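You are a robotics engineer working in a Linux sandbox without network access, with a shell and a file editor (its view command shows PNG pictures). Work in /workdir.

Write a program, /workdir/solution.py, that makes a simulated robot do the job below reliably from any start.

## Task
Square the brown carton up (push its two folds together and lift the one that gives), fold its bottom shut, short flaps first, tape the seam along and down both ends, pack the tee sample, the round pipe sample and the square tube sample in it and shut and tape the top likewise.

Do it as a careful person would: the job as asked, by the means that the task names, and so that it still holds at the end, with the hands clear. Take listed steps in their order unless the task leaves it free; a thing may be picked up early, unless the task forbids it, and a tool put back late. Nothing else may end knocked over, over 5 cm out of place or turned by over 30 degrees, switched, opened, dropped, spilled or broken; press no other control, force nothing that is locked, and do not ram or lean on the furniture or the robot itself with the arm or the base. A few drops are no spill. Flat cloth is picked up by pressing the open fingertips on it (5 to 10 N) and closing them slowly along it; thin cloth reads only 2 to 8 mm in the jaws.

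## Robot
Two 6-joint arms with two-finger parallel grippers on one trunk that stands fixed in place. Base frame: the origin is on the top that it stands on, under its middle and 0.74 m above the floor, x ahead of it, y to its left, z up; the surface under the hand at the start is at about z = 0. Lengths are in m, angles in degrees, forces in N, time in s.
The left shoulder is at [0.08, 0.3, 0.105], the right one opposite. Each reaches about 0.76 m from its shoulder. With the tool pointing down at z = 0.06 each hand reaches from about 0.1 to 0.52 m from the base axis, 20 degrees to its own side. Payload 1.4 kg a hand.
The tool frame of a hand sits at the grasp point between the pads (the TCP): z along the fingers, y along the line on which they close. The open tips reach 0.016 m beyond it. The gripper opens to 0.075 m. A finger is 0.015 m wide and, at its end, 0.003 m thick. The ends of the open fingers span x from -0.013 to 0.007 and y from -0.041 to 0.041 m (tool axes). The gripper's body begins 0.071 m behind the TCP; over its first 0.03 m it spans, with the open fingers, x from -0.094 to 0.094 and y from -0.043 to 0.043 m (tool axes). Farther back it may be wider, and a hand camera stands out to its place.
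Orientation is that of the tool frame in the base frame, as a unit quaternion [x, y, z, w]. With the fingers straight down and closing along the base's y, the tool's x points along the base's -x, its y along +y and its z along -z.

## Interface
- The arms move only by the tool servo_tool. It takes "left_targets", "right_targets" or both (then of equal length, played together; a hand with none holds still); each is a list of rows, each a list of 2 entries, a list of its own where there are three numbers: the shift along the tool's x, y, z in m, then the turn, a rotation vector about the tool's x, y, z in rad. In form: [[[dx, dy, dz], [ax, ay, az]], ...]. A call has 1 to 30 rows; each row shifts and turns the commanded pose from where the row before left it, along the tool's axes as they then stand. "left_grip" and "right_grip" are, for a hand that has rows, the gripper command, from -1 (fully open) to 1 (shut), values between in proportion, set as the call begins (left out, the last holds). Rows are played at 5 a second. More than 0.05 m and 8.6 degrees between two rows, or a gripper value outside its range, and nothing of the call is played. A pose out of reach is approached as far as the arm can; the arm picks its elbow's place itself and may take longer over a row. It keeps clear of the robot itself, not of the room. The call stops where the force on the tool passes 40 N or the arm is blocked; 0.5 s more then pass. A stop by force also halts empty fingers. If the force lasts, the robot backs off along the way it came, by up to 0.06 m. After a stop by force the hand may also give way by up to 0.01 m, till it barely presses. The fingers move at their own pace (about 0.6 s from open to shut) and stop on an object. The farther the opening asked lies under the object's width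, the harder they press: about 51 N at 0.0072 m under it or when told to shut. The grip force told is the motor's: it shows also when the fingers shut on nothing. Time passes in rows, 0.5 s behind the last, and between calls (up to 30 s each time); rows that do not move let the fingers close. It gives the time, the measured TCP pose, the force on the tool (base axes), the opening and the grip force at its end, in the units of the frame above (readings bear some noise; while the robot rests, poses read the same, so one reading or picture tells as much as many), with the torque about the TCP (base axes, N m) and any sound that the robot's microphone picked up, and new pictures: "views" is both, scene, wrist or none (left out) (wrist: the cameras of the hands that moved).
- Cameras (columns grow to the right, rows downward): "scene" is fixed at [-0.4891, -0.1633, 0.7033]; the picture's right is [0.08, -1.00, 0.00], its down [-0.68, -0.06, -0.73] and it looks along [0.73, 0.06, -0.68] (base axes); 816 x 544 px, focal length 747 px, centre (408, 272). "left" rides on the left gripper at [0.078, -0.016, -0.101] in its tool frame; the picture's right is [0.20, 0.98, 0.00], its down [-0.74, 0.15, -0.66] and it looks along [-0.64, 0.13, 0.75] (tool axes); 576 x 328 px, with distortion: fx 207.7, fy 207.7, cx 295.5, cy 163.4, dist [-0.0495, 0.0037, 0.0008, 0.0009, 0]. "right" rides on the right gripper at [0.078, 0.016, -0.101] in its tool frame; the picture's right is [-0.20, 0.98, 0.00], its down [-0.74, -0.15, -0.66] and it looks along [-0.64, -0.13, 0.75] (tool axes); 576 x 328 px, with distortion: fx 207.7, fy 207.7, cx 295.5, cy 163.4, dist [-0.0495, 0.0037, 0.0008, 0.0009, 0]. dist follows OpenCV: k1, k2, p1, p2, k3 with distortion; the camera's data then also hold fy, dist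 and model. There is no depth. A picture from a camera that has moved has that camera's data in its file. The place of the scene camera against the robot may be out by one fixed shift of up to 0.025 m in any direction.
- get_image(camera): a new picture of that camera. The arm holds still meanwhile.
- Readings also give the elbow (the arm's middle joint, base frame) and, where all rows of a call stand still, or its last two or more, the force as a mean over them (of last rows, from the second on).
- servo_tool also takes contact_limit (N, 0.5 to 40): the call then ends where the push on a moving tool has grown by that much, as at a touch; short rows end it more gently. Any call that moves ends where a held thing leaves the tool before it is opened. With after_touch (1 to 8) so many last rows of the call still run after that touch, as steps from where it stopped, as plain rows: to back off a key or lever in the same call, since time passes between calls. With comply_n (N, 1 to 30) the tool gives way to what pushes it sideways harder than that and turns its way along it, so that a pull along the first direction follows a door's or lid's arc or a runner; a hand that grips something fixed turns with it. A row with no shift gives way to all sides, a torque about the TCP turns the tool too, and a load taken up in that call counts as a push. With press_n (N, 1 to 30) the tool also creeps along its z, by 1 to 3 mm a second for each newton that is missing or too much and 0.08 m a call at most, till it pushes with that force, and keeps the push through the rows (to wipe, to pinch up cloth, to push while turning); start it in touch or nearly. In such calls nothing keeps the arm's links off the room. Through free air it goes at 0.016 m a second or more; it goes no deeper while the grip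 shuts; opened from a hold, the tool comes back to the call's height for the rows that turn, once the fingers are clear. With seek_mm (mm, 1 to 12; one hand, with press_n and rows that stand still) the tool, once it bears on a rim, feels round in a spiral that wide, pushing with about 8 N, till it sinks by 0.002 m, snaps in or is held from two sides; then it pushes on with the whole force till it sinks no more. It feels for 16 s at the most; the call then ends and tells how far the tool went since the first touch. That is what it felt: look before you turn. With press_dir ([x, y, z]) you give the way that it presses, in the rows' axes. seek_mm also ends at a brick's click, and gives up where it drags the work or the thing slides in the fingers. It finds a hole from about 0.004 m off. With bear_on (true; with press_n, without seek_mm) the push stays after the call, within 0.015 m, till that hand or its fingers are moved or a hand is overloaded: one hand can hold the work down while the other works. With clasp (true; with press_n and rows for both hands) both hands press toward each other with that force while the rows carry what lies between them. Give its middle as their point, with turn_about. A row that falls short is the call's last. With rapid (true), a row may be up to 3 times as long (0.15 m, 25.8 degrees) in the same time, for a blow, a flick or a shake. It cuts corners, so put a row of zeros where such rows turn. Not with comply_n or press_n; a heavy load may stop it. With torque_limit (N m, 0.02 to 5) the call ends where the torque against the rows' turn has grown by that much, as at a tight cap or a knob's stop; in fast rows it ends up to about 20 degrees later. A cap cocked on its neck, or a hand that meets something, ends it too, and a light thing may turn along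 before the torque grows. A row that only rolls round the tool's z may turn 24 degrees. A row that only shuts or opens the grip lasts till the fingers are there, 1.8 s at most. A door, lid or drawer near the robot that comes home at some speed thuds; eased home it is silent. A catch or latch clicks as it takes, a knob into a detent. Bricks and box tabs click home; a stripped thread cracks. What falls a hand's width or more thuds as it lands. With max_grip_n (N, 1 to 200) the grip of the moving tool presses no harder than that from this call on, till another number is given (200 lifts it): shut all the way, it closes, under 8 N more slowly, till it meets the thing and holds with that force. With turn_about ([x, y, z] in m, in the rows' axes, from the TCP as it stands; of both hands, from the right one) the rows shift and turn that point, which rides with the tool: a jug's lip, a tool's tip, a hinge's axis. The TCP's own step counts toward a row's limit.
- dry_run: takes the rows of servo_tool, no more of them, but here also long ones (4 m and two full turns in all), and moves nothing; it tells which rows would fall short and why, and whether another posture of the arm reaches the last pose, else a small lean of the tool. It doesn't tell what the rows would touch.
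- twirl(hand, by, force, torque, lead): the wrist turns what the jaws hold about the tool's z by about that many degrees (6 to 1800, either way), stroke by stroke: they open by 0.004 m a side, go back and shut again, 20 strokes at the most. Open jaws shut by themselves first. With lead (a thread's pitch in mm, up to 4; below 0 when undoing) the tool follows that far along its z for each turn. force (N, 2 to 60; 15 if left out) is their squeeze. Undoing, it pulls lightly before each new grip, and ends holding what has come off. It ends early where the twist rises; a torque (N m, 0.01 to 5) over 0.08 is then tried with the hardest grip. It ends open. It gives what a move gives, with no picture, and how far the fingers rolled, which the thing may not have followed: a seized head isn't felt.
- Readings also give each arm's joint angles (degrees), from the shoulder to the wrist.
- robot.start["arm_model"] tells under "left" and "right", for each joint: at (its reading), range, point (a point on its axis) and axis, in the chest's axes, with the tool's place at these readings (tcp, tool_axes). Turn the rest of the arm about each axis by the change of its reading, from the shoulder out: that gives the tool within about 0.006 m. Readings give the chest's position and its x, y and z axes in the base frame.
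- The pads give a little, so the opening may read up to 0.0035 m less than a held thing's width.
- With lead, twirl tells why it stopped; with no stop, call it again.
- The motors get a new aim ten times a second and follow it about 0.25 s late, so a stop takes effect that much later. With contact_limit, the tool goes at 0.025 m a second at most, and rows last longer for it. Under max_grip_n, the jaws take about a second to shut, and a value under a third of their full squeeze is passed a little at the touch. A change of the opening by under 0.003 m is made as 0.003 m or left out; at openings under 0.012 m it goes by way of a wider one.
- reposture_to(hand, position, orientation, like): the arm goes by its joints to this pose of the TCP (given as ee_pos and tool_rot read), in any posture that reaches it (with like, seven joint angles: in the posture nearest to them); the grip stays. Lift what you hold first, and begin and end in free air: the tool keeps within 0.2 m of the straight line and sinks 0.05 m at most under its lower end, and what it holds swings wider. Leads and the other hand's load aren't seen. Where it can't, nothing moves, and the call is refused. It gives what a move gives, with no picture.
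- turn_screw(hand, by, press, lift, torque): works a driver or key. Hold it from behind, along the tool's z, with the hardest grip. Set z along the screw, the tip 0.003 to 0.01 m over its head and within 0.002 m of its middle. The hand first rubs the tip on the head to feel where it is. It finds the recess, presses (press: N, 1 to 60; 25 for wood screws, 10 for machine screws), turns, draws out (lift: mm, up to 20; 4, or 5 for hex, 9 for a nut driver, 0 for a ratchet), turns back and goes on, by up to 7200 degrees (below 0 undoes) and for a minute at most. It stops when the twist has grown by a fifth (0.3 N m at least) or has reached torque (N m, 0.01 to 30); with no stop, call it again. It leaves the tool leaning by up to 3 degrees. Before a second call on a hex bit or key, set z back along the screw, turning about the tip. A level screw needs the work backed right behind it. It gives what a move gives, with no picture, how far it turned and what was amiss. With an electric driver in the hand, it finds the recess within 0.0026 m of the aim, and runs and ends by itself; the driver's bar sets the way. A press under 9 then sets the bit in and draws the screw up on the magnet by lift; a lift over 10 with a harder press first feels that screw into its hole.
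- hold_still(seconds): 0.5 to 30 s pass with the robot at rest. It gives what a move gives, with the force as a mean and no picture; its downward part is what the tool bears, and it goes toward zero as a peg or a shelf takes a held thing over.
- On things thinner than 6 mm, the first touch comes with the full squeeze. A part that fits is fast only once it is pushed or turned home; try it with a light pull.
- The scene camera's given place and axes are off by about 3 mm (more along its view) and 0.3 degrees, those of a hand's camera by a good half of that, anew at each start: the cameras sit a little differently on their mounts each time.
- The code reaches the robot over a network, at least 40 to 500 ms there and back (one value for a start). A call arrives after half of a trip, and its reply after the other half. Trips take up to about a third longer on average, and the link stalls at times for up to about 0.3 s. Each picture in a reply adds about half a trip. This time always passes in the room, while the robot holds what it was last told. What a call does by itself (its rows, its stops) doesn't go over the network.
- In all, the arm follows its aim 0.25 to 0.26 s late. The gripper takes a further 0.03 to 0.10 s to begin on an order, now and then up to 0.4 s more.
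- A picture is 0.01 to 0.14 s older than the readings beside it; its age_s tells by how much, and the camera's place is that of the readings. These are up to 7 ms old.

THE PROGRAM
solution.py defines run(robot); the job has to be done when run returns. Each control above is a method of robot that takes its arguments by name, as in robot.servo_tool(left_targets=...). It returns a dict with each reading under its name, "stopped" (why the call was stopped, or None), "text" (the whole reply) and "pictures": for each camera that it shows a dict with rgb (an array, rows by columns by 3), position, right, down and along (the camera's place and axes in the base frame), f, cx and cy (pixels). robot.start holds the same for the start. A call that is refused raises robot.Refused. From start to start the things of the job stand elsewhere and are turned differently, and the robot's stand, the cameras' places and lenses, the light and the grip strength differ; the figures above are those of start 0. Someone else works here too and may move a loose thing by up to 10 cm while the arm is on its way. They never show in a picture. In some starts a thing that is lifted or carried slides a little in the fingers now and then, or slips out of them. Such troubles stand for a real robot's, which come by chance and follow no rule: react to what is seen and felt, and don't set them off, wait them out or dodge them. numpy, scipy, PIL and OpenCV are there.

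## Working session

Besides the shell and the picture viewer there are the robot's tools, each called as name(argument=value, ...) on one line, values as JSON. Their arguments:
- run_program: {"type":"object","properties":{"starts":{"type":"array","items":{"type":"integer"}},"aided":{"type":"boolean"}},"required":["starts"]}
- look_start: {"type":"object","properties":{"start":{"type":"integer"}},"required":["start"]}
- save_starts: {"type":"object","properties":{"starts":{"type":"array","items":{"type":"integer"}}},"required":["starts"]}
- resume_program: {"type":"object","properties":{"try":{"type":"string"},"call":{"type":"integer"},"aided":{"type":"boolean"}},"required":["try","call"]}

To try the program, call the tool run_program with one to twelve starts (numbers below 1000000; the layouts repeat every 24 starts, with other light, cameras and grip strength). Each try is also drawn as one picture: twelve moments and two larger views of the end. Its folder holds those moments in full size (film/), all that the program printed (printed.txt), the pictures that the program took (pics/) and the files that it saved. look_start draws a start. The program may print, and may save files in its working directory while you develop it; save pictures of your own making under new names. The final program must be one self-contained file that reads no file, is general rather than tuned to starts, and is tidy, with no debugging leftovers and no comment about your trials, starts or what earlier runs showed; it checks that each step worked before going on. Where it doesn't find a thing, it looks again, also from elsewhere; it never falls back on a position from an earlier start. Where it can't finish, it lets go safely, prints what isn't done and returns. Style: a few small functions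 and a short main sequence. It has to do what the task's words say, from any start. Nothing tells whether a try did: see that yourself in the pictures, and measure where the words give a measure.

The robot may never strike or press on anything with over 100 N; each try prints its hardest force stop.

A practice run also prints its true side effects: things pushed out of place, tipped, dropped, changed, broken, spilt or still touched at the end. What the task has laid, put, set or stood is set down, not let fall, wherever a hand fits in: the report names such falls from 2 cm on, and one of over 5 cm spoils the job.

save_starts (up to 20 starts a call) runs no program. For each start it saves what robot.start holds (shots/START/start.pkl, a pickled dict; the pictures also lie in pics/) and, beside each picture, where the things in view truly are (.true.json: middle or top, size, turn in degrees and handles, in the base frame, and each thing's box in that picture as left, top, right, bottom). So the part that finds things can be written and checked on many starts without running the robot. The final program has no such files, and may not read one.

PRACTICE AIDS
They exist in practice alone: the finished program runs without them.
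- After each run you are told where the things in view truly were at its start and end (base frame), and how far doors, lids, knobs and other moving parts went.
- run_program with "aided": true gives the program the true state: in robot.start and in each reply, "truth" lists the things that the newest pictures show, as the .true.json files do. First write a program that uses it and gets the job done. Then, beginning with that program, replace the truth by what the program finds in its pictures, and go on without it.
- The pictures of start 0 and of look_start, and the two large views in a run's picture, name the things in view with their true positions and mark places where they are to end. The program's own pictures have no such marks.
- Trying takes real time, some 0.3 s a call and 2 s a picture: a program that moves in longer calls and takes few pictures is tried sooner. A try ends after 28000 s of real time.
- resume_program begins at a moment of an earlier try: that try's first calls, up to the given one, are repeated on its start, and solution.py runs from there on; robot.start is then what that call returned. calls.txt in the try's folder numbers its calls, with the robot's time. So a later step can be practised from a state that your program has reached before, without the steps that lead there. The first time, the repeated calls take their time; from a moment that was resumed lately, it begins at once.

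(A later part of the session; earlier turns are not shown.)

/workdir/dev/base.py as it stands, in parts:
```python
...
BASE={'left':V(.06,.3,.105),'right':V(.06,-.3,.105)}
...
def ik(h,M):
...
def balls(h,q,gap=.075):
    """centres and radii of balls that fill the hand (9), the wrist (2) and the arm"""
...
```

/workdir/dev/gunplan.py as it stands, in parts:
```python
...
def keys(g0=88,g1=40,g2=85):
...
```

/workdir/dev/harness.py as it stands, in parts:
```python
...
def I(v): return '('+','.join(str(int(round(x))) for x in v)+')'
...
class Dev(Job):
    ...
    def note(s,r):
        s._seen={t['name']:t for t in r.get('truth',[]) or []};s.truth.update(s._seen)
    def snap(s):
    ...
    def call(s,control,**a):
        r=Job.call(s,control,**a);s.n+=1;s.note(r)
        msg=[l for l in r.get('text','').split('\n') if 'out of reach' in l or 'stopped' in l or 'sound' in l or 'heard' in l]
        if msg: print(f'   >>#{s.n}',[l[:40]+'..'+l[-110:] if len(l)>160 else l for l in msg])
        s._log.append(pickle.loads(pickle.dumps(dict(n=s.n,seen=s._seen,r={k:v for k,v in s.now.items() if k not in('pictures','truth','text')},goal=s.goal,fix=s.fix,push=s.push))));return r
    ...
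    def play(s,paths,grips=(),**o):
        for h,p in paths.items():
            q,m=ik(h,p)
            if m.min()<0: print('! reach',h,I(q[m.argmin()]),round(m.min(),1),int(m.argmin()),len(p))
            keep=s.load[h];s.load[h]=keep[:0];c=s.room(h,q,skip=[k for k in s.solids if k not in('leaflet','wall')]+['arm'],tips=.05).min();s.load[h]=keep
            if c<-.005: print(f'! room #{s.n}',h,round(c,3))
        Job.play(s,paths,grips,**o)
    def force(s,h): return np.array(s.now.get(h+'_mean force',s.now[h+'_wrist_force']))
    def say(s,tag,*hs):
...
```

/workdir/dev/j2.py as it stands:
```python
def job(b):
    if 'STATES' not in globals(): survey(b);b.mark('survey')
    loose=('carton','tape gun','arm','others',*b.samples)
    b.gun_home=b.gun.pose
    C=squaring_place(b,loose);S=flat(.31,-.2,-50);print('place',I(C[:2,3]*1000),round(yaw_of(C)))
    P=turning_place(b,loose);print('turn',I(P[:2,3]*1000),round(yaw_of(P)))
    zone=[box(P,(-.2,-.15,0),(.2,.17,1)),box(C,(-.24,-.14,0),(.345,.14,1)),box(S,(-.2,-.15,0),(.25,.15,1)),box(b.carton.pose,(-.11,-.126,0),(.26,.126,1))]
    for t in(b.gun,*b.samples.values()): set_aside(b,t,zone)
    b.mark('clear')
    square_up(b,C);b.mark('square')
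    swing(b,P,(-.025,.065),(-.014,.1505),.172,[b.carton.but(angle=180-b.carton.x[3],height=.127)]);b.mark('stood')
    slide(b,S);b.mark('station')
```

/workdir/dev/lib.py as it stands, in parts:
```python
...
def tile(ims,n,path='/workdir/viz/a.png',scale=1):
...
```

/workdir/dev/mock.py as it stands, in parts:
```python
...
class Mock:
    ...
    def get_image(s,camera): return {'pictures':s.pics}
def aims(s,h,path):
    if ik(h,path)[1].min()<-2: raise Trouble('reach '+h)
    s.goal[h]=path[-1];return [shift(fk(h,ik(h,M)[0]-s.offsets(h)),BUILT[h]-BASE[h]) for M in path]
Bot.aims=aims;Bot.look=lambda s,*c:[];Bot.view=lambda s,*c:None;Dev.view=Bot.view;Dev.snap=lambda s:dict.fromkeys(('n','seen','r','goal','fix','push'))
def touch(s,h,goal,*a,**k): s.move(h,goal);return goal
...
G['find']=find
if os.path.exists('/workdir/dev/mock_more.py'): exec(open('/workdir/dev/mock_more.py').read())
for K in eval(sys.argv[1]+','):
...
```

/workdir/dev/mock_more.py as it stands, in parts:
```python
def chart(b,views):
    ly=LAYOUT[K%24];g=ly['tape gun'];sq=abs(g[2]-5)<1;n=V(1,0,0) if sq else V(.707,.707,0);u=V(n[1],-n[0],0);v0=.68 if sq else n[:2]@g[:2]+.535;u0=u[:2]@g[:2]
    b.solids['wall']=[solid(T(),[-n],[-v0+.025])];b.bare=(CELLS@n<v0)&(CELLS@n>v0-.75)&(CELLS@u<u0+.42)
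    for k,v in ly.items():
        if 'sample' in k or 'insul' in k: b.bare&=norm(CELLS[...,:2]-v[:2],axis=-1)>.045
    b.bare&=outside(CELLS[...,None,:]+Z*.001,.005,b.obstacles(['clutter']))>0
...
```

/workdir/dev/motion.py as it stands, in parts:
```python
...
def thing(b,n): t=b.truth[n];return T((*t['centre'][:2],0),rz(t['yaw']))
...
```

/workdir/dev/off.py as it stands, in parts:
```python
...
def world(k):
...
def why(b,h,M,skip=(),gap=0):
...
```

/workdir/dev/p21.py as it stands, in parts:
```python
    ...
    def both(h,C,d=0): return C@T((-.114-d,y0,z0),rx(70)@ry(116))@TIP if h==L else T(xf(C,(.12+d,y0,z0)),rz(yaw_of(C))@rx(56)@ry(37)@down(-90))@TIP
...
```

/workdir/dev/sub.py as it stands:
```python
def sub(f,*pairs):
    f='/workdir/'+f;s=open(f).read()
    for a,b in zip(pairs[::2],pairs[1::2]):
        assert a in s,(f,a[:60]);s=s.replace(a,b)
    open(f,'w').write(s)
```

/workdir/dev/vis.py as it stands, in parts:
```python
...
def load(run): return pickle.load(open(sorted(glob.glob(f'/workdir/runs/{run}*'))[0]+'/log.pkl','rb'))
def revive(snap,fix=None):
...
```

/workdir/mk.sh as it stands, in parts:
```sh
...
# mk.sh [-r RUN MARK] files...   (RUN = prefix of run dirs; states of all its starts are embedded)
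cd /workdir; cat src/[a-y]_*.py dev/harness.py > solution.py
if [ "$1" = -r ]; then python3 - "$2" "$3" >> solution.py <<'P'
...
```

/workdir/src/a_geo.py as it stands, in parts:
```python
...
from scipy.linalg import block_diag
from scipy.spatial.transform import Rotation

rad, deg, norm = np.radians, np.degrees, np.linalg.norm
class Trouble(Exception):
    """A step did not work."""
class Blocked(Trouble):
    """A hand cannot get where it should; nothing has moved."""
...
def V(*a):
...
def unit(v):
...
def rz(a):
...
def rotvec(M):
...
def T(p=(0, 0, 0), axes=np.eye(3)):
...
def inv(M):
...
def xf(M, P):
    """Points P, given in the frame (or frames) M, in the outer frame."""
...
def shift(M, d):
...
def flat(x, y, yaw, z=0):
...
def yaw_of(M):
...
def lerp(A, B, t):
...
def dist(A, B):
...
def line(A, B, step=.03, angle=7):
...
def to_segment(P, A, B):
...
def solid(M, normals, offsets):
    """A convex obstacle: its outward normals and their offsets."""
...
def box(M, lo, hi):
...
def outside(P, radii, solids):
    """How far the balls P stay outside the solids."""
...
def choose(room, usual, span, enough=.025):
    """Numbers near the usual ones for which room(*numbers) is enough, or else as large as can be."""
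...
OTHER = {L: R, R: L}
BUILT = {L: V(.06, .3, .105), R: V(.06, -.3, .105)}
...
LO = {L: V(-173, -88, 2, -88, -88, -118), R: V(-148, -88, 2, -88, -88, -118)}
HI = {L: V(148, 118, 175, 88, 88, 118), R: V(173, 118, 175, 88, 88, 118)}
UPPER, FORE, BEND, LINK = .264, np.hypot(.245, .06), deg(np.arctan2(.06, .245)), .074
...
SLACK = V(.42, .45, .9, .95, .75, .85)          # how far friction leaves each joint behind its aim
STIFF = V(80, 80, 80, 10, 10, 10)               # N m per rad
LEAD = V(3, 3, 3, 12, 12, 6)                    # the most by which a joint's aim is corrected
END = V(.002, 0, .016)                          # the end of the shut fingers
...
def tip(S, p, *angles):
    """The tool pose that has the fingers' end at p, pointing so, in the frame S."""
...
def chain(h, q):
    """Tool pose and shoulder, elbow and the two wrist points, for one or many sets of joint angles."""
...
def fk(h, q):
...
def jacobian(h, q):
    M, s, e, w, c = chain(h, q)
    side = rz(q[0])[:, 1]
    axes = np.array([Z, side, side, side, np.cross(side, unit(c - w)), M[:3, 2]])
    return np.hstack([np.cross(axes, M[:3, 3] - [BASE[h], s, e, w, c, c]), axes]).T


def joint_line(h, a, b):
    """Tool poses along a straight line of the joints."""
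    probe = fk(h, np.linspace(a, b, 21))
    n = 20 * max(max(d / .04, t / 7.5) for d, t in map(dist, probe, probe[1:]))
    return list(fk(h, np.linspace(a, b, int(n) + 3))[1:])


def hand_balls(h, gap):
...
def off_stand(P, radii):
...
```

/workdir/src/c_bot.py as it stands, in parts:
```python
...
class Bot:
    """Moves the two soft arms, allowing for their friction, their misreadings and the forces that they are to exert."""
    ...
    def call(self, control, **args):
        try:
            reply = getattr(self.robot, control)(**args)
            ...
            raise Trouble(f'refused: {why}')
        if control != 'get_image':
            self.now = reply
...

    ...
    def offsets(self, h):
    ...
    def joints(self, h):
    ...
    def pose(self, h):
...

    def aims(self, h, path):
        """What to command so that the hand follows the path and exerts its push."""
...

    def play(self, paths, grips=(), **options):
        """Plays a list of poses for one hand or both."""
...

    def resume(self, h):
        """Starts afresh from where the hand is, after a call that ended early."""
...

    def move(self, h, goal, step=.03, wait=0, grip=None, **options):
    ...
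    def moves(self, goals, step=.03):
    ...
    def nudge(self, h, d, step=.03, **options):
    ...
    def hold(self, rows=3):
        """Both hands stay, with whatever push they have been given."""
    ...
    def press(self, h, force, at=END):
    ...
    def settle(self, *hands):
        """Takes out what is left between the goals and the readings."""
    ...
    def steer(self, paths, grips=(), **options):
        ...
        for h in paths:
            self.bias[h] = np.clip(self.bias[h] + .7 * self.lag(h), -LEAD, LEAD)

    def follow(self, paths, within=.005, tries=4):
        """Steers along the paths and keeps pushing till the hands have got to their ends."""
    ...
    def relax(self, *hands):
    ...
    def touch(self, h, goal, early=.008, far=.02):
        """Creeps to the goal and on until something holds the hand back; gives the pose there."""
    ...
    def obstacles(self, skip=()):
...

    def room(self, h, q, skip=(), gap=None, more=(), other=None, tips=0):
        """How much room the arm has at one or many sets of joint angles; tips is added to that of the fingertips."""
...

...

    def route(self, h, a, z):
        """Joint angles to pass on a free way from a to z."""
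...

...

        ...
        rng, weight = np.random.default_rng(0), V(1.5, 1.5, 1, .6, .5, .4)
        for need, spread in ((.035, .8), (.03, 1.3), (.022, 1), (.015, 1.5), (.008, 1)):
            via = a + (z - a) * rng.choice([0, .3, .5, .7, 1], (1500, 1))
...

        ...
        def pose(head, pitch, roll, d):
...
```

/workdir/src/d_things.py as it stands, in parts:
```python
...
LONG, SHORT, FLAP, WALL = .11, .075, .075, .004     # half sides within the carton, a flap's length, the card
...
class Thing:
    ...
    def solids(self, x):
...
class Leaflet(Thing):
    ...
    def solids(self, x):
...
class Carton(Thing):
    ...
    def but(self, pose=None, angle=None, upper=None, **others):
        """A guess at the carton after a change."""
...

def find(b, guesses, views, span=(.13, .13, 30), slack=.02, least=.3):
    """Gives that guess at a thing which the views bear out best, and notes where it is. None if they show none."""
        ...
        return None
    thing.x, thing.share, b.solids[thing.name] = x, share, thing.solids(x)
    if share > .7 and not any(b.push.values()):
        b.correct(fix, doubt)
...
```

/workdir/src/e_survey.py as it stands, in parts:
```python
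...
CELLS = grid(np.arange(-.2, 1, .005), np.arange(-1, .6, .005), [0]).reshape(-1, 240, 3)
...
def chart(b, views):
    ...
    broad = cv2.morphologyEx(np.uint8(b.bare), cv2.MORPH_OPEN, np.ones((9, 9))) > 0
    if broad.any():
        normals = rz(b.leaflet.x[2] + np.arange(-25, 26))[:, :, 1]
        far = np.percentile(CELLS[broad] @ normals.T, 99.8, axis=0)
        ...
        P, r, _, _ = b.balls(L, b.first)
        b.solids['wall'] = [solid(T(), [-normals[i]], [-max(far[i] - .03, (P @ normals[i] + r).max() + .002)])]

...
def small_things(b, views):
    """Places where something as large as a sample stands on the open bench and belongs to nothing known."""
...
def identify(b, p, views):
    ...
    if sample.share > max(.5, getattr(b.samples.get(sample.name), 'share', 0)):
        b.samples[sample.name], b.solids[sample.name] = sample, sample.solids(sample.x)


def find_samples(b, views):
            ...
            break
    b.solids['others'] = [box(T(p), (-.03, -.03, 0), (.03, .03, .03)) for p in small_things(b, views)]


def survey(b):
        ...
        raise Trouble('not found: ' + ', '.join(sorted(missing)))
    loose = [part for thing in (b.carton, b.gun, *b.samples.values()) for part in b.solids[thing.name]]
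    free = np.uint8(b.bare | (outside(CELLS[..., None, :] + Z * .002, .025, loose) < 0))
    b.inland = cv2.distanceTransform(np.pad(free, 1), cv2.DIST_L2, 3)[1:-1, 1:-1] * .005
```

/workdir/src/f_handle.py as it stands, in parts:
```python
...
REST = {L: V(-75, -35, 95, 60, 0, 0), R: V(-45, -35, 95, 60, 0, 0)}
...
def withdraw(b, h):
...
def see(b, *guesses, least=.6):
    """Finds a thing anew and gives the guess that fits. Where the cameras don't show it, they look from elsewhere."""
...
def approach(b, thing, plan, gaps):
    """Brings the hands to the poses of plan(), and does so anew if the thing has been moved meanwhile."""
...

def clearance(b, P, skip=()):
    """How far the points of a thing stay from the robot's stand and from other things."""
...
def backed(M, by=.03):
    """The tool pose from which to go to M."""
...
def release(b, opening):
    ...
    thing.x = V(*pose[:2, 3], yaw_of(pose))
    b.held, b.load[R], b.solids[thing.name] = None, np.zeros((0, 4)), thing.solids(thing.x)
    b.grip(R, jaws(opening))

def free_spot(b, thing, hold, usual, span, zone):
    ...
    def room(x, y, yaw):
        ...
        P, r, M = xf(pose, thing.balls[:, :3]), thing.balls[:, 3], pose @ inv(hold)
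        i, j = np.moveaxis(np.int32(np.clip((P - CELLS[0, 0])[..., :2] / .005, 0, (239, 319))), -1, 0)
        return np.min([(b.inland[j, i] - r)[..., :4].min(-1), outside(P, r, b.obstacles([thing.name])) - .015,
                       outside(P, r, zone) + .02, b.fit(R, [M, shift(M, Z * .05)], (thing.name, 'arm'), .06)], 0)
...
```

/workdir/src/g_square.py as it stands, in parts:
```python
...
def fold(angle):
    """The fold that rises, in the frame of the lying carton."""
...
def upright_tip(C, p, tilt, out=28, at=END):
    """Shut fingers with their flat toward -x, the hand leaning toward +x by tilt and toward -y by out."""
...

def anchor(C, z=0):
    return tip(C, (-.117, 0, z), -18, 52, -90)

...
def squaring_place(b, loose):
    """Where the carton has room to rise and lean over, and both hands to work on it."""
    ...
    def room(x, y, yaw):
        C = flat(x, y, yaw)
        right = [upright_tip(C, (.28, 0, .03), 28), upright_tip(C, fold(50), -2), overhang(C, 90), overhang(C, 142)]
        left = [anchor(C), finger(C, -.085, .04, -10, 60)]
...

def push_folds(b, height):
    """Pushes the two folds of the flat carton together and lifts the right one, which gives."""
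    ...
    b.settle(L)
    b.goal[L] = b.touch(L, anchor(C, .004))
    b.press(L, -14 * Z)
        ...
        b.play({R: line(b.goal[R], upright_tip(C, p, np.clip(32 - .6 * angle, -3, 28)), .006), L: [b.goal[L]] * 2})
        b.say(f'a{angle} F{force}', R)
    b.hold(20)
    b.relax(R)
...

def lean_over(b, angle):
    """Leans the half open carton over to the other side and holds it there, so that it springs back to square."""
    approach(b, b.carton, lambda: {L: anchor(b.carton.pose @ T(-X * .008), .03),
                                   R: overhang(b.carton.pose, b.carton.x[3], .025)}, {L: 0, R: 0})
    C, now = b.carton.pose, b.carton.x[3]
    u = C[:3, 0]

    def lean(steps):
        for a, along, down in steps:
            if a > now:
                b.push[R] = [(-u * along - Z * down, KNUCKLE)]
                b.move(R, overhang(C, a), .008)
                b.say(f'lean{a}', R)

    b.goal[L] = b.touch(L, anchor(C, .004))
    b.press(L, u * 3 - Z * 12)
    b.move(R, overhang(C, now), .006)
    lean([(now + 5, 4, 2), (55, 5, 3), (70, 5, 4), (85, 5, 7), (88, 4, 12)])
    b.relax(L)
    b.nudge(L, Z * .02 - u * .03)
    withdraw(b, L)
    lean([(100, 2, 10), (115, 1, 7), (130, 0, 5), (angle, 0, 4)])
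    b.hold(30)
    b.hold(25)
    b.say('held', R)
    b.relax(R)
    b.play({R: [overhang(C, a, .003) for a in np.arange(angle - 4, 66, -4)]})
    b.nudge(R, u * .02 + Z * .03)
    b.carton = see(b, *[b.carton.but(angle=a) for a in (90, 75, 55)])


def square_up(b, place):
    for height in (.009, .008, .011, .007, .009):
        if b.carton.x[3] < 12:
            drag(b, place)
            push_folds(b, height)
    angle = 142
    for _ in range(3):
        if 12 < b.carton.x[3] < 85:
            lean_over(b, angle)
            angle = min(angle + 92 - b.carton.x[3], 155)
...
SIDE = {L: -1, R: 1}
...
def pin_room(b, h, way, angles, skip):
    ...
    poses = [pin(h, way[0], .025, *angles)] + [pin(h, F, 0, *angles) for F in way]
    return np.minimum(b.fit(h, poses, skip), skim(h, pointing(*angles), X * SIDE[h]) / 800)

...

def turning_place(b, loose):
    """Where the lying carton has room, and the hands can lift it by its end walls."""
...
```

View /workdir/runs/067_start12/film.png

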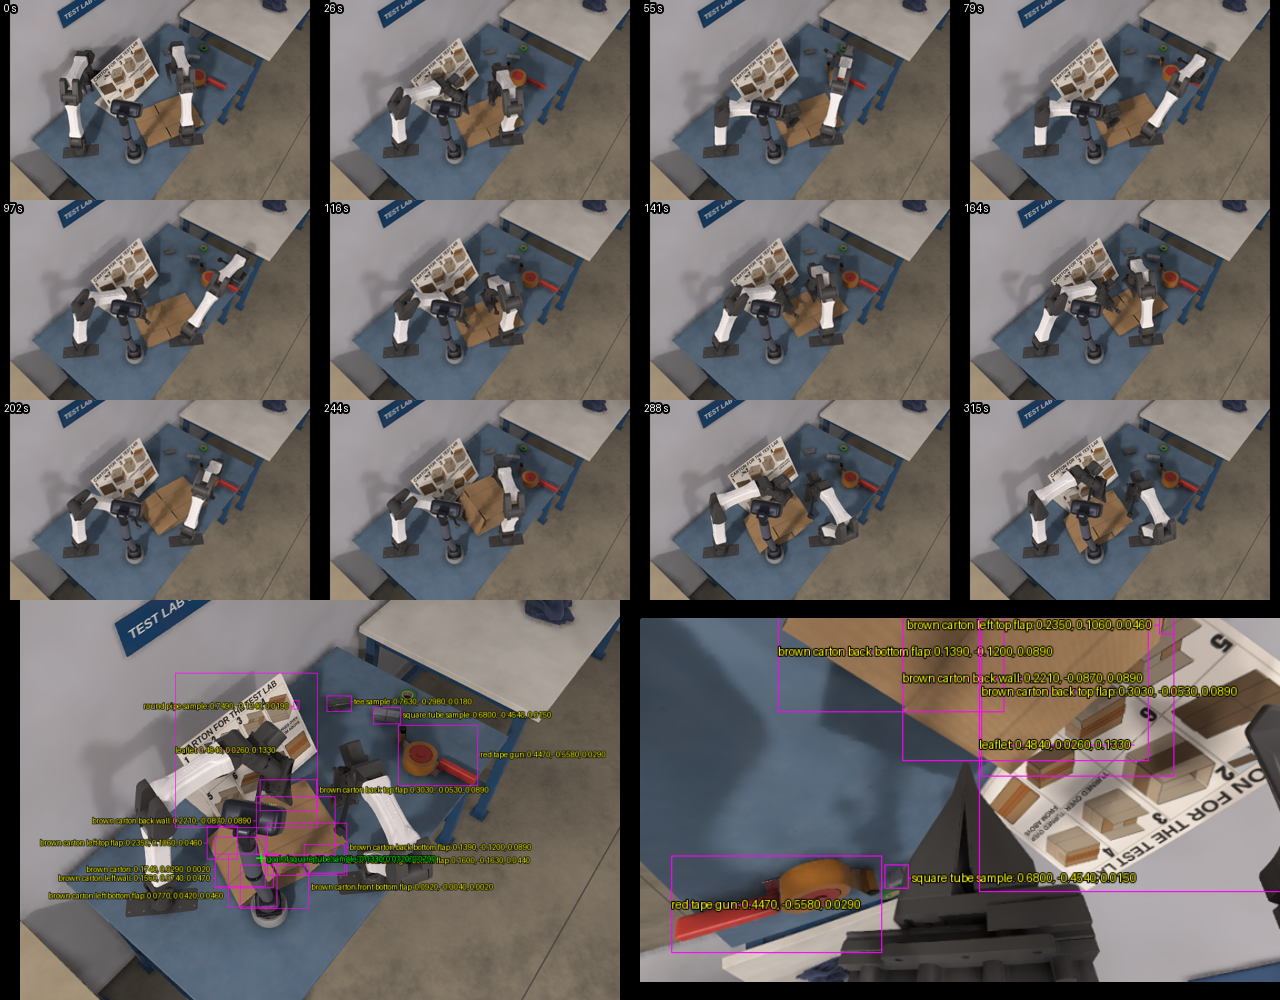

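```bash
cd /workdir && cat > /tmp/g.py <<'E'
exec(open('/workdir/dev/off.py').read())
import re
for run,h in (('067_start2',L),('067_start0',R)):
    D=load(run);e=D['log'][-2];st=D['marks']['end'];b=revive(st)
    print(run,e['r'].keys() if 0 else '',[l for l in open(glob.glob('/workdir/runs/'+run)[0]+'/calls.txt')][-3:])
    for e in D['log'][-4:]:
        b.now=e['r'];b.goal=e['goal'];b.push=e['push']
        print(e['n'],I(b.joints(h)),why(b,h,b.goal[h],list(b.solids)),e['r'][h+'_joint angles'])
        if e['push'][h]:
            A=b.aims(h,[b.goal[h]])[0];keep=dict(BASE);BASE.update(BUILT);q=ik(h,A)[0];P,r,s,el=b.balls(h,q,0);print('  aim',I(q),{k:(round(v.min()*1000),int(v.argmin())) for k,v in off_stand(P,r).items()},I((to_segment(P,s,el)-.039-r)[:9]*1000));BASE.update(keep)
E
python3 /tmp/g.py; grep -n "selfclear" -A14 dev/base.py | head -60
```

```text
067_start2  ['143 192.2 s servo_tool\n', '144 193.3 s servo_tool\n', '145 194.1 s reposture_to\n']
142 (-70,8,136,-2,2,-88) (-70,8,137,-3,1,-88) m30 table 23 [70.3, 7.7, 0.0, 135.2, -1.9, 90.5, 86.3]
143 (-70,8,137,-4,2,-88) (-70,9,137,-4,1,-88) m30 table 19 [70.2, 7.8, 0.0, 135.7, -3.1, 90.2, 86.3]
144 (-70,8,137,-4,2,-88) (-70,8,137,-4,2,-88) m30 table 24 [70.3, 7.9, 0.0, 136.2, -3.7, 90.2, 86.2]
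  aim (-70,12,140,8,-3,-83) {'foot': (-25, 6), 'pole': (13, 6), 'left': (-26, 17), 'right': (198, 6)} (293,293,243,251,200,239,238,221,177)
145 (-70,8,138,-5,2,-88) (-70,8,137,-4,2,-88) m30 table 22 [70.3, 7.8, 0.0, 136.2, -4.3, 90.1, 86.3]
067_start0  ['246 398.6 s servo_tool\n', '247 399.6 s reposture_to\n', '248 400.5 s reposture_to\n']
245 (-33,-22,145,71,-62,-93) (-33,-21,145,71,-63,-93) m17 own 3 [-33.7, -21.5, 0.0, 145.9, 70.0, 27.3, -89.1]
246 (-33,-22,146,70,-62,-92) (-33,-21,145,71,-63,-93) m17 own 3 [-33.7, -21.6, 0.0, 146.0, 69.3, 27.3, -88.0]
  aim (-33,-21,148,74,-66,-87) {'foot': (239, 17), 'pole': (203, 11), 'left': (477, 0), 'right': (-36, 17)} (105,105,66,71,61,88,-7,20,48)
247 (-33,-22,146,70,-62,-92) (-33,-21,145,71,-63,-93) m17 own 3 [-33.6, -21.8, 0.0, 146.1, 68.8, 27.3, -87.7]
  aim (-33,-21,148,74,-66,-87) {'foot': (239, 17), 'pole': (203, 11), 'left': (477, 0), 'right': (-36, 17)} (105,105,66,71,61,88,-7,20,48)
248 (-33,-22,146,70,-62,-92) (-33,-22,146,70,-62,-92) m18 own 5 [-33.5, -21.9, 0.0, 146.1, 68.7, 27.2, -87.4]
89:def selfclear(h,q,gap=.075):
90-    P,r,(s,e)=balls(h,q,gap);B=BASE[h]*(1,1,0);O=B*(1,-1,0)
91-    return min((seg(P[:9],B,B+(0,0,.081))-.065-r[:9]).min(),(seg(P[:9],s,e)-.039-r[:9]).min(),(seg(P,V(0,0,0),V(0,0,.055))-.048-r).min(),(seg(P,V(0,0,.1),V(-.195,0,.6))-.02-r).min(),(seg(P,O,O+(0,0,.2))-.065-r).min())
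92-def apart(ql,qr,gl=.075,gr=.075):
93-    P,r,_=balls('left',ql,gl);Q,t,_=balls('right',qr,gr)
94-    return (np.linalg.norm(P[:,None]-Q,axis=-1)-r[:,None]-t).min()
95-def box(M,lo,hi):
96-    """convex obstacle: outward normals and offsets"""
97-    N=np.vstack([np.eye(3),-np.eye(3)])@M[:3,:3].T;return N,np.r_[hi,-np.asarray(lo)]+N@M[:3,3]
98-def tent(M):
99-    N=np.array([[1,0,0],[-1,0,0],[0,0,1],[0,-.94,.342],[0,.94,.342]])@M[:3,:3].T;return N,V(.21,.21,.265,.093,.093)+N@M[:3,3]
100-def outside(P,r,obs): return min([((P@N.T-d).max(1)-r).min() for N,d in obs],default=1)
```

```bash
cd /workdir && cat > /tmp/e1.py <<'E'
exec(open('/workdir/dev/sub.py').read())
sub('src/a_geo.py','''    M, s, e, w, c = chain(h, q)
    side = rz(q[0])[:, 1]
    axes = np.array([Z, side, side, side, np.cross(side, unit(c - w)), M[:3, 2]])
    return np.hstack([np.cross(axes, M[:3, 3] - [BASE[h], s, e, w, c, c]), axes]).T
''','''    M, s, e, w, c = chain(h, q)
    side = rz(q[..., 0])[..., 1]
    axes, points = (np.stack(np.broadcast_arrays(*rows), -1) for rows in (
        (Z, side, side, side, np.cross(side, c - w) / LINK, M[..., :3, 2]), (BASE[h], s, e, w, c, c)))
    return np.concatenate([np.cross(axes, M[..., :3, 3:] - points, axis=-2), axes], -2)


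def lead(h, q, force, at=END):
    """By how much the joints must be aimed beyond q to exert the force at this point of the tool."""
    force, arm = np.broadcast_arrays(force, fk(h, q)[..., :3, :3] @ at)
    wrench = np.concatenate([force, np.cross(arm, force)], -1)
    return deg((wrench[..., None] * jacobian(h, q)).sum(-2) / STIFF)
''',"LEAD = V(3, 3, 3, 12, 12, 6) ","BIAS = V(3, 3, 3, 12, 12, 6) ")
s=open('/workdir/src/c_bot.py').read()
i=s.index('    def aims(');j=s.index('    def resume(')
s=s[:i]+'''    def leads(self, h, path):
        """Joint angles along the path, and how far beyond them to aim against friction and for the hand's push."""
        joints, margin = ik(h, [self.goal[h]] + path)
        if margin[1:].min() < -2:
            raise Blocked(f'the {h} hand cannot reach there')
        sides = [self.side[h]]
        for step in np.diff(joints, axis=0):
            sides.append(np.clip(sides[-1] + step / .2, -1, 1))
        self.side[h], q = sides[-1], joints[1:]
        return q, SLACK * sides[1:] + self.bias[h] + sum(lead(h, q, *push) for push in self.push[h])

    def rows(self, aims):
        """The arguments that take the hands through these poses."""
        return {h + '_targets': [[D[:3, 3].tolist(), rotvec(D[:3, :3]).tolist()]
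                                 for D in inv([self.sent[h], *poses[:-1]]) @ poses] for h, poses in aims.items()}

    def aims(self, paths):
        """What to command for the paths, leading them by less where the robot would not allow it."""
        plan = {h: self.leads(h, path) for h, path in paths.items()}
        roomy = min(self.own_room(h, q + ahead).min() for h, (q, ahead) in plan.items()) > .015
        for share in (1, .85, .7, .5, .3):
            aims = {h: shift(fk(h, np.clip(q + ahead * share - self.offsets(h), LO[h], HI[h])), BUILT[h] - BASE[h])
                    for h, (q, ahead) in plan.items()}
            some = {h: poses[::-1 - len(poses) // 30][::-1] for h, poses in aims.items()}
            if roomy or 'short by' not in self.call('dry_run', **self.rows(some))['text']:
                return aims
        raise Blocked('the arms would meet the robot')

    def play(self, paths, grips=(), **options):
        """Plays a list of poses for one hand or both."""
        n = max(map(len, paths.values()))
        aims = self.aims({h: list(p) + [p[-1]] * (n - len(p)) for h, p in paths.items()})
        poses = {h: [self.sent[h]] for h in paths}
        for i in range(n):
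            k = max(len(line(poses[h][-1], aims[h][i], .048, 8.3)) for h in paths)
            for h, done in poses.items():
                done += [lerp(done[-1], aims[h][i], (j + 1) / k) for j in range(k)]
        self.goal.update({h: path[-1] for h, path in paths.items()})
        for i in range(1, len(poses[h]), 30):
            part = {h: poses[h][i:i + 30] for h in paths}
            reply = self.call('servo_tool', **self.rows(part), **{h + '_grip': g for h, g in dict(grips).items()})
            self.sent.update({h: part[h][-1] for h in paths})
            if reply['stopped'] or 'approached as far' in reply['text']:
                for h in paths:
                    self.resume(h)
                raise Trouble(f"a move was stopped: {reply['stopped']}")

'''+s[j:]
i=s.index('    def room(');j=s.index('    def route(')
s=s[:i]+'''    def own_room(self, h, q, gap=None, alone=False):
        """How far the arm stays from the robot itself at one or many sets of joint angles."""
        P, r, s, e = self.balls(h, q, gap)
        fixed = off_stand(P, r)
        own = np.minimum(fixed.pop(h), to_segment(P, s, e) - .039 - r)[..., :-11]
        gaps = [g.min(-1) for g in fixed.values()] + [own.min(-1) - .005]
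        if not alone:
            Q, t, _, _ = self.balls(OTHER[h], ik(OTHER[h], self.goal[OTHER[h]])[0], gap)
            gaps.append((norm(P[..., None, :] - Q, axis=-1) - r[:, None] - t).min((-1, -2)) - .015)
        return np.min(gaps, 0)

    def room(self, h, q, skip=(), gap=None, more=(), tips=0):
        """How much room the arm has all round; tips is added to that of the fingertips and under what they hold."""
        P, r, _, _ = self.balls(h, q, gap)
        r[:2] -= tips
        things = outside(P, r, self.obstacles(skip) + list(more))
        r[9:-11] -= 2 * tips
        return np.min([self.own_room(h, q, gap, 'arm' in skip), things, (P[..., 2] - r).min(-1) + .008], 0)

    def fit(self, h, poses, skip=(), gap=0, more=(), force=None):
        """How well the arm fits at all of these tool poses, also while it exerts the force: above 0 where it does."""
        q, margin = ik(h, np.stack(np.broadcast_arrays(*poses), -3))
        gaps = [(margin - 3) / 400, self.room(h, q, skip, gap, more, .03)]
        if force is not None:
            q = q + lead(h, q, force[..., None, :])
            gaps += [self.own_room(h, q, gap, True) + .01, (np.minimum(q - LO[h], HI[h] - q).min(-1) + 3) / 400]
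        return np.min(gaps, 0).min(-1)

'''+s[j:]
s=s.replace("if control != 'get_image':","if control not in ('get_image', 'dry_run'):").replace('-LEAD, LEAD','-BIAS, BIAS')
s=s.replace(", **options):","):").replace(", **options)",")")
open('/workdir/src/c_bot.py','w').write(s)
sub('dev/harness.py',"Job.play(s,paths,grips,**o)","Job.play(s,paths,grips)","        if msg: print","        if control=='dry_run' and ('short by' in r['text'] or not hasattr(s,'_dry')): s._dry=1;print('   dry',r['text'][:200].replace('\\n',' '));msg=0\n        if msg: print",
"        s._seen={t","        if 'truth' not in r and 'time' not in r: return\n        s._seen={t")
sub('dev/mock.py',"""def aims(s,h,path):
    if ik(h,path)[1].min()<-2: raise Trouble('reach '+h)
    s.goal[h]=path[-1];return [shift(fk(h,ik(h,M)[0]-s.offsets(h)),BUILT[h]-BASE[h]) for M in path]
Bot.aims=aims;""","""_leads=Bot.leads
def leads(s,h,path):
    q,a=_leads(s,h,path);c=s.own_room(h,q+a).min()
    if c<-.012: print(f'! guard #{s.n}',h,round(c,3))
    return q,a*0
Mock.dry_run=lambda s,**a:{'text':''}
Bot.leads=leads;""")
s=open('/workdir/src/g_square.py').read()
i=s.index('def anchor(');j=s.index('def push_folds(')
s=s[:i]+'''def anchor(C, z=0, pitch=52):
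    return tip(C, (-.117, 0, z), -18, pitch, -90)


PAW = V(.002, .0375, .016)      # the end of one of the open fingers


def astride(C, angle, up=0, off=0):
    """Open fingers astride the rising fold, one on the roof and one behind the wall."""
    behind = max(0, WALL / np.sin(rad(angle)) - .014 / np.tan(rad(angle))) + off
    return upright_tip(C, fold(angle) + V(behind - .0728, 0, WALL + .001 + up), 14, 15, PAW)


def finger(C, x, y, head, pitch, z=.012):
    return tip(C, V(x, y, z), head, pitch, -90)


def squaring_room(b, x, y, yaw):
    """How much room the carton has there to rise and lean over, and both hands to work on it."""
    C, loose = flat(x, y, yaw), movable(b)
    swept = np.array([fold(a) * (1, 0, up) + V(-back, y, 0) for a in (2, 30, 60, 90, 115, 142) for up in (.5, 1)
                      for back in np.linspace(0, .22, 5) for y in (-.126, -.06, .126)])
    right = [upright_tip(C, (.28, 0, .03), 28), upright_tip(C, fold(50), -2), astride(C, 90), astride(C, 142)]
    return np.min([clearance(b, xf(C, swept), loose), b.fit(R, right, loose),
                   b.fit(L, [anchor(C, 0, 40), finger(C, -.085, .04, -10, 60)], loose),
                   b.fit(L, [anchor(C)], loose, force=C[..., :3, 0] * 22 - Z * 19) + .015], 0)


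def drag(b, goal):
    """Slides the flat carton to the goal under a fingertip of each hand."""
    def room(h, *x):
        return b.fit(h, [finger(C, *x, z) for C in (b.carton.pose, goal) for z in (.01, .05)], ('carton', 'arm'))

    def plan():
        for h, usual in ((L, (-.06, .02, 0, 75)), (R, (.1, .03, 0, 98))):
            spots[h] = choose(lambda *x: room(h, *x), usual, (.04, .06, 40, 23), .02)
        return {h: finger(b.carton.pose, *spots[h], .05) for h in BASE}

    spots = {}
    approach(b, b.carton, plan, {L: 0, R: 0})
    C = b.carton.pose
    for h in BASE:
        b.goal[h] = b.touch(h, finger(C, *spots[h]))
        b.press(h, -4 * Z)
    paths = {h: [M @ inv(C) @ b.goal[h] for M in line(C, goal, .012, 3)] for h in BASE}
    b.push = {h: [(unit((paths[h][-1] - b.goal[h])[:3, 3]) * 2 - 4 * Z, END)] for h in BASE}
    b.follow(paths, .006, 3)
    b.relax(L, R)
    b.moves({h: shift(b.pose(h), Z * .04) for h in BASE})
    b.carton = see(b, b.carton.but(goal))


'''+s[j:]
i=s.index('def lean_over(');j=s.index('SIDE = ')
s=s[:i]+'''def lean_over(b, angle):
    """Leans the half open carton over to the other side and holds it there, so that it springs back to square."""
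    approach(b, b.carton, lambda: {L: anchor(b.carton.pose @ T(-X * .008), .03, 40),
                                   R: astride(b.carton.pose, b.carton.x[3], .035, .015)}, {L: 0, R: .075})
    C, now = b.carton.pose, b.carton.x[3]
    u = C[:3, 0]

    def lean(steps):
        for a, along, down in steps:
            if a > now:
                b.push[R] = [(-u * along, PAW * (1, -1, 1)), (-Z * down, PAW)]
                b.move(R, astride(C, a, .003 * (not down)), .008)
                b.say(f'lean{a:.0f}', R, L)

    b.goal[L] = b.touch(L, anchor(C, .004, 40))
    b.press(L, u * 3 - Z * 6)
    b.move(R, astride(C, now, .004, .012), .008)
    b.settle(R)
    lean([(now + 5, 2, 0), (55, 3, 0), (70, 3, 0), (85, 3, 2), (95, 3, 7), (105, 1, 13)])
    b.relax(L)
    b.nudge(L, Z * .02 - u * .05)
    withdraw(b, L)
    lean([(115, 0, 9), (130, 0, 5), (angle, 0, 4)])
    b.hold(30)
    b.hold(25)
    b.say('held', R)
    b.relax(R)
    b.play({R: [astride(C, a, .005) for a in np.arange(angle - 4, 80, -4)]})
    b.nudge(R, u * .015 + Z * .03)
    b.carton = see(b, *[b.carton.but(angle=a) for a in (90, 75, 55)])


def square_up(b, place):
    enough = squaring_room(b, *place[:2, 3], yaw_of(place)) - .008
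    for height in (.009, .008, .011, .007, .009):
        for _ in range(3):
            if b.carton.x[3] < 12 and (squaring_room(b, *b.carton.x[:3]) < enough
                                       or (V(*dist(b.carton.pose, place)) > (.025, 6)).any()):
                drag(b, place)
        if b.carton.x[3] < 12:
            push_folds(b, height)
    angle = 142
    for _ in range(3):
        if 12 < b.carton.x[3] < 85:
            lean_over(b, angle)
            angle = min(angle + 92 - b.carton.x[3], 150)
    if not 83 < b.carton.x[3] < 100:
        raise Trouble('the carton is not square')


'''+s[j:]
s=s.replace("def turning_place(b, loose):","def turning_place(b):").replace("        C = flat(x, y, yaw)\n        way","        C, loose = flat(x, y, yaw), movable(b)\n        way")
s=s.replace("b.fit(h, poses, skip), skim","b.fit(h, poses, skip, force=way[0][..., :3, 0] * -6 * SIDE[h]),\n                      skim")
open('/workdir/src/g_square.py','w').write(s)
sub('src/f_handle.py','def clearance(','''def movable(b):
    """The names of what can be got out of the way."""
    return 'carton', 'tape gun', 'arm', 'others', *b.samples


def clearance(''')
sub('dev/j2.py',"C=squaring_place(b,loose)","C=flat(*choose(lambda *x:squaring_room(b,*x),(.25,-.17,-55),(.1,.2,45),.015))","turning_place(b,loose)","turning_place(b)")
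sub('src/g_square.py',"        b.say(f'a{angle} F{force}', R)\n","")
E
python3 /tmp/e1.py && grep -n options src/*.py; ./mk.sh dev/j2.py && (python3 dev/mock.py 0,2 > /tmp/m1 & python3 dev/mock.py 12,17 > /tmp/m2; wait; cat /tmp/m1 /tmp/m2 | grep -v 'room #0' | head -50)
cat > /tmp/g.py <<'E'
exec(open('/workdir/dev/off.py').read())
ims=[]
for run in ('067_start0','067_start2','067_start12','067_start17'):
    b=revive(load(run)['marks']['survey'])
    im=np.uint8(np.dstack([b.bare*150,np.minimum(b.inland*2000,255),(outside(CELLS[...,None,:]+Z*.002,0,b.obstacles())<0)*255]))
    ims.append(im[::-1].copy())
tile(ims,4,scale=1.3)
E
python3 /tmp/g.py
```

```text
START 0 19s
  place (251,-178) -53
  turn (257,-212) -72
  spot tape gun (437,-551,39) 0.016
  ! guard #29 left -0.029
     dry 
  ! room #72 left -0.006
  ! reach right (-1,4,84,89,-20,-35) -1.0 1 2
START 2 18s
  place (237,-185) -49
  turn (291,-243) -70
  spot tape gun (459,-534,37) 0.016
  spot round pipe sample (299,-502,18) 0.015
     dry 
  ! guard #49 left -0.02
  ! room #88 left -0.031
  ! guard #88 left -0.035
  ! room #90 left -0.026
  ! guard #90 left -0.023
  ! reach right (-1,3,84,91,-20,-40) -2.6 1 2
  TROUBLE the right hand cannot reach there ['job:1536', 'square_up:1343', 'lean_over:1327', 'nudge:614', 'move:608', 'play:1466', 'play:585', 'aims:572', 'leads:23']
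START 12 19s
  place (250,-179) -53
  turn (237,-143) -67
  spot tape gun (435,-551,36) 0.016
  ! room #69 left -0.006
     dry 
  ! reach right (-1,3,84,89,-20,-36) -1.0 1 2
START 17 23s
  place (259,-191) -57
  turn (275,-172) -63
  spot tape gun (457,-549,32) 0.016
  spot round pipe sample (253,-482,13) 0.016
     dry 
  ! reach right (-5,4,84,89,-20,-36) -1.0 1 2
```

View /workdir/viz/a.png

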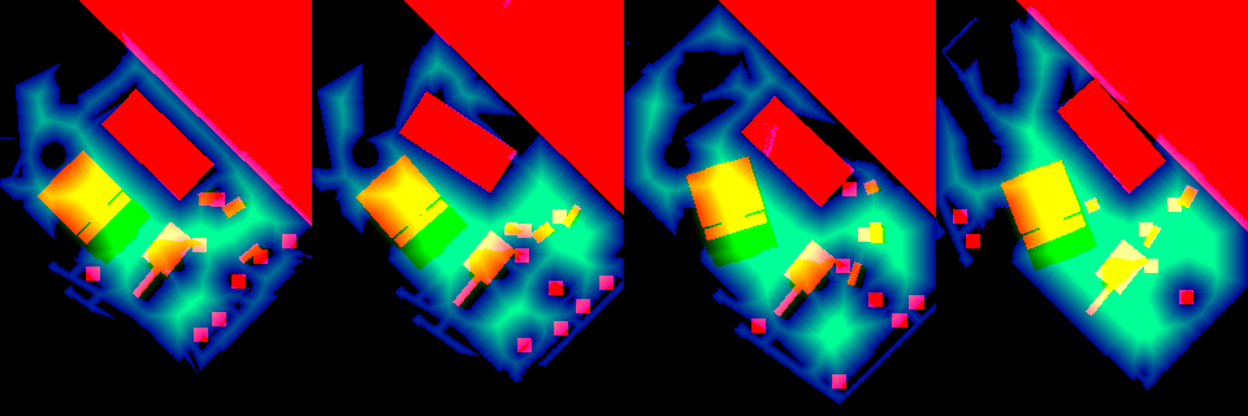

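```bash
cd /workdir && cat > /tmp/e1.py <<'E'
exec(open('/workdir/dev/sub.py').read())
sub('src/e_survey.py',"""    b.solids['others'] = [box(T(p), (-.03, -.03, 0), (.03, .03, .03)) for p in small_things(b, views)]
""","""    b.solids['others'] = [box(T(p), (-.03, -.03, 0), (.03, .03, .03)) for p in small_things(b, views)
                          if outside(p[None] + Z * .002, .05, b.obstacles(['clutter'])) > 0]
""","""    loose = [part for thing in (b.carton, b.gun, *b.samples.values()) for part in b.solids[thing.name]]
    free = np.uint8(b.bare | (outside(CELLS[..., None, :] + Z * .002, .025, loose) < 0))
    b.inland = cv2.distanceTransform(np.pad(free, 1), cv2.DIST_L2, 3)[1:-1, 1:-1] * .005
""","","""        b.solids['wall'] =""","""        hull = ConvexHull(CELLS[broad, :2]).equations
        b.bench = solid(T(), np.c_[hull[:, :2], 0 * hull[:, 2]], -hull[:, 2])
        b.solids['wall'] =""","""    if broad.any():
""","""    if broad.sum() > 400:
""")
sub('src/a_geo.py',"from scipy.spatial.transform","from scipy.spatial import ConvexHull\nfrom scipy.spatial.transform")
sub('src/f_handle.py',"""        i, j = np.moveaxis(np.int32(np.clip((P - CELLS[0, 0])[..., :2] / .005, 0, (239, 319))), -1, 0)
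        return np.min([(b.inland[j, i] - r)[..., :4].min(-1), outside""","""        inland = (b.bench[1] - P[..., :4, :] @ b.bench[0].T).min((-1, -2)) - .04
        return np.min([inland, outside""")
sub('dev/mock_more.py',"b.bare=(CELLS","b.bench=solid(T(),[n,-n,u],[v0,.75-v0,u0+.42]);b.bare=(CELLS")
sub('src/g_square.py',"""    b.nudge(L, Z * .02 - u * .05)
""","""    b.move(L, backed(b.goal[L], .012))
    note(b, b.carton.but(angle=105))
""","b.nudge(R, u * .015 + Z * .03)\n    b.carton = see(b, *[b.carton.but(angle=a) for a in (90","b.nudge(R, u * .012 + Z * .008)\n    b.carton = see(b, *[b.carton.but(angle=a) for a in (90","14, 15, PAW","14, 18, PAW",
"np.arange(angle - 4, 80, -4)","np.arange(angle - 4, 76, -4)")
sub('src/d_things.py',"def find(b,","def note(b, thing):\n    b.solids[thing.name] = thing.solids(thing.x)\n\n\ndef find(b,","    thing.x, thing.share, b.solids[thing.name] = x, share, thing.solids(x)\n","    thing.x, thing.share = x, share\n    note(b, thing)\n")
sub('src/e_survey.py',"        b.samples[sample.name], b.solids[sample.name] = sample, sample.solids(sample.x)\n","        b.samples[sample.name] = sample\n        note(b, sample)\n")
sub('src/f_handle.py',"    b.held, b.load[R], b.solids[thing.name] = None, np.zeros((0, 4)), thing.solids(thing.x)\n","    b.held, b.load[R] = None, np.zeros((0, 4))\n    note(b, thing)\n")
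E
python3 /tmp/e1.py;  ./mk.sh dev/j2.py && (python3 dev/mock.py 0,2 v > /tmp/m1 & python3 dev/mock.py 12,17 > /tmp/m2; wait; cat /tmp/m1 /tmp/m2 | grep -v 'room #0' | grep -v lean| head -50)
```

```text
START 0 18s
  == survey @9 t26 
  place (251,-178) -53
  turn (257,-212) -72
  spot tape gun (469,-524,36) 0.015
  == clear @21 t44 
  ! guard #29 left -0.029
     dry 
  #79 held |r p(239,-167,108) e(0,0,0) a(0,0,0) F(0,0,0) g75 
  == square @81 t146 
  #pins {'left': ('(-11,21,22)', 0.02), 'right': ('(124,23,22)', 0.008)}
  #86 pin |l p(155,-89,72) e(0,0,0) a(0,0,0) F(0,0,0) g0 |r p(296,-298,73) e(0,0,0) a(0,0,0) F(0,0,0) g0 
  #87 pin |l p(195,-96,72) e(0,0,0) a(0,0,0) F(0,0,0) g0 |r p(261,-340,73) e(0,0,0) a(0,0,0) F(0,0,0) g0 
  #88 pin |l p(233,-84,179) e(0,0,0) a(0,0,0) F(0,0,0) g0 |r p(299,-328,180) e(0,0,0) a(0,0,0) F(0,0,0) g0 
  #89 pin |l p(243,-80,158) e(0,0,0) a(0,0,0) F(0,0,0) g0 |r p(309,-325,158) e(0,0,0) a(0,0,0) F(0,0,0) g0 
  == stood @91 t167 
  #pins {'left': ('(0,20,0)', 0.024), 'right': ('(130,31,-173)', 0.015)}
  #96 pin |l p(255,-76,114) e(0,0,0) a(0,0,0) F(0,0,0) g0 |r p(323,-321,113) e(0,0,0) a(0,0,0) F(0,0,0) g0 
  #97 pin |l p(227,-101,114) e(0,0,0) a(0,0,0) F(0,0,0) g0 |r p(381,-303,113) e(0,0,0) a(0,0,0) F(0,0,0) g0 
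  == station @99 t184 
  == end @99 t184 
START 2 19s
  == survey @9 t34 
  place (237,-185) -49
  turn (291,-243) -70
  spot tape gun (468,-525,37) 0.015
  spot round pipe sample (548,-198,5) 0.016
  == clear @33 t68 
     dry 
  ! guard #46 left -0.02
  == end @87 t140 
START 12 18s
  place (250,-179) -53
  turn (237,-143) -67
  spot tape gun (434,-555,37) 0.017
START 17 19s
  place (259,-191) -57
  turn (275,-172) -63
  spot tape gun (442,-560,34) 0.015
  spot round pipe sample (203,88,14) 0.016
```

```bash
cd /workdir && grep TROUBLE /tmp/m1 /tmp/m2; cat > /tmp/g.py <<'E'
exec(open('/workdir/dev/off.py').read())
b=world(2);C=flat(.237,-.185,-49)
for M in (anchor(C,0,40),backed(anchor(C,.004,40),.012),anchor(C,0,52),fk(L,REST[L])):
    note(b,b.carton.but(C,angle=105));print(why(b,L,M),why(b,L,M,['carton']))
b.goal[R]=astride(C,105);b.goal[L]=backed(anchor(C,.004,40),.012)
a=ik(L,b.goal[L])[0]
for t in np.linspace(0,1,11): print(why(b,L,fk(L,a+(REST[L]-a)*t)))
E
python3 /tmp/g.py
```

```text
/tmp/m1:  TROUBLE no free way for the left hand ['job:1545', 'square_up:1352', 'lean_over:1329', 'withdraw:1061', 'travel:742']
(-71,8,149,-27,-3,-92) m26 carton -21 (-71,8,149,-27,-3,-92) m26 foot 10
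(-71,1,149,-19,-3,-92) m26 carton -19 (-71,1,149,-19,-3,-92) m26 pole 8
(-70,8,137,-2,-2,-93) m25 carton -35 (-70,8,137,-2,-2,-93) m25 table 23
(-75,-35,95,60,0,0) m28 leaflet 86 (-75,-35,95,60,0,0) m28 leaflet 86
(-71,1,149,-19,-3,-92) m26 carton -19
(-71,-3,143,-11,-3,-83) m32 carton -36
(-72,-6,138,-4,-2,-74) m37 carton -24
(-72,-10,133,4,-2,-65) m42 carton -24
(-72,-14,127,12,-2,-55) m48 carton 6
(-73,-17,122,20,-1,-46) m53 pole 25
(-73,-21,117,28,-1,-37) m58 pole 46
(-74,-24,111,36,-1,-28) m52 pole 74
(-74,-28,106,44,-1,-18) m44 pole 108
(-75,-31,100,52,0,-9) m36 leaflet 89
(-75,-35,95,60,0,0) m28 leaflet 86
```

```bash
cd /workdir && cat > /tmp/e1.py <<'E'
exec(open('/workdir/dev/sub.py').read())
sub('src/g_square.py',"def anchor(C, z=0, pitch=52):\n    return tip(C, (-.117, 0, z), -18, pitch, -90)","def anchor(C, z=0):\n    return tip(C, (-.117, 0, z), -18, 52, -90)",
"anchor(C, 0, 40), finger","anchor(C @ T(-X * .02), .02), finger",", .03, 40),",", .03),","anchor(C, .004, 40)","anchor(C, .004)",
"(85, 3, 2), (95, 3, 7), (105, 1, 13)])","(82, 3, 2), (89, 3, 9), (93, 2, 19)])","b.move(L, backed(b.goal[L], .012))","b.nudge(L, (Z - u) * .02)","angle=105","angle=93",
"lean([(115, 0, 9),","lean([(102, 0, 16), (115, 0, 9),")
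sub('src/c_bot.py',"(.015, 1.5), (.008, 1))","(.015, 1.5), (.008, 1), (.002, .6))")
E
python3 /tmp/e1.py;  ./mk.sh dev/j2.py && (python3 dev/mock.py 0,2 > /tmp/m1 & python3 dev/mock.py 12,17 > /tmp/m2; wait; cat /tmp/m1 /tmp/m2 | grep -v 'room #0' | head -50)
```

```text
START 0 19s
  place (251,-193) -56
  turn (257,-212) -72
  spot tape gun (424,-570,36) 0.015
  ! guard #29 left -0.04
     dry 
START 2 28s
  place (238,-182) -48
  turn (291,-243) -70
  spot tape gun (476,-513,38) 0.015
  spot round pipe sample (541,-204,1) 0.016
     dry 
  ! guard #46 left -0.021
START 12 19s
  place (251,-191) -56
  turn (237,-143) -67
  spot tape gun (426,-571,35) 0.016
     dry 
START 17 20s
  place (261,-202) -61
  turn (275,-172) -63
  spot tape gun (422,-584,31) 0.015
  spot round pipe sample (213,75,17) 0.017
     dry 
```

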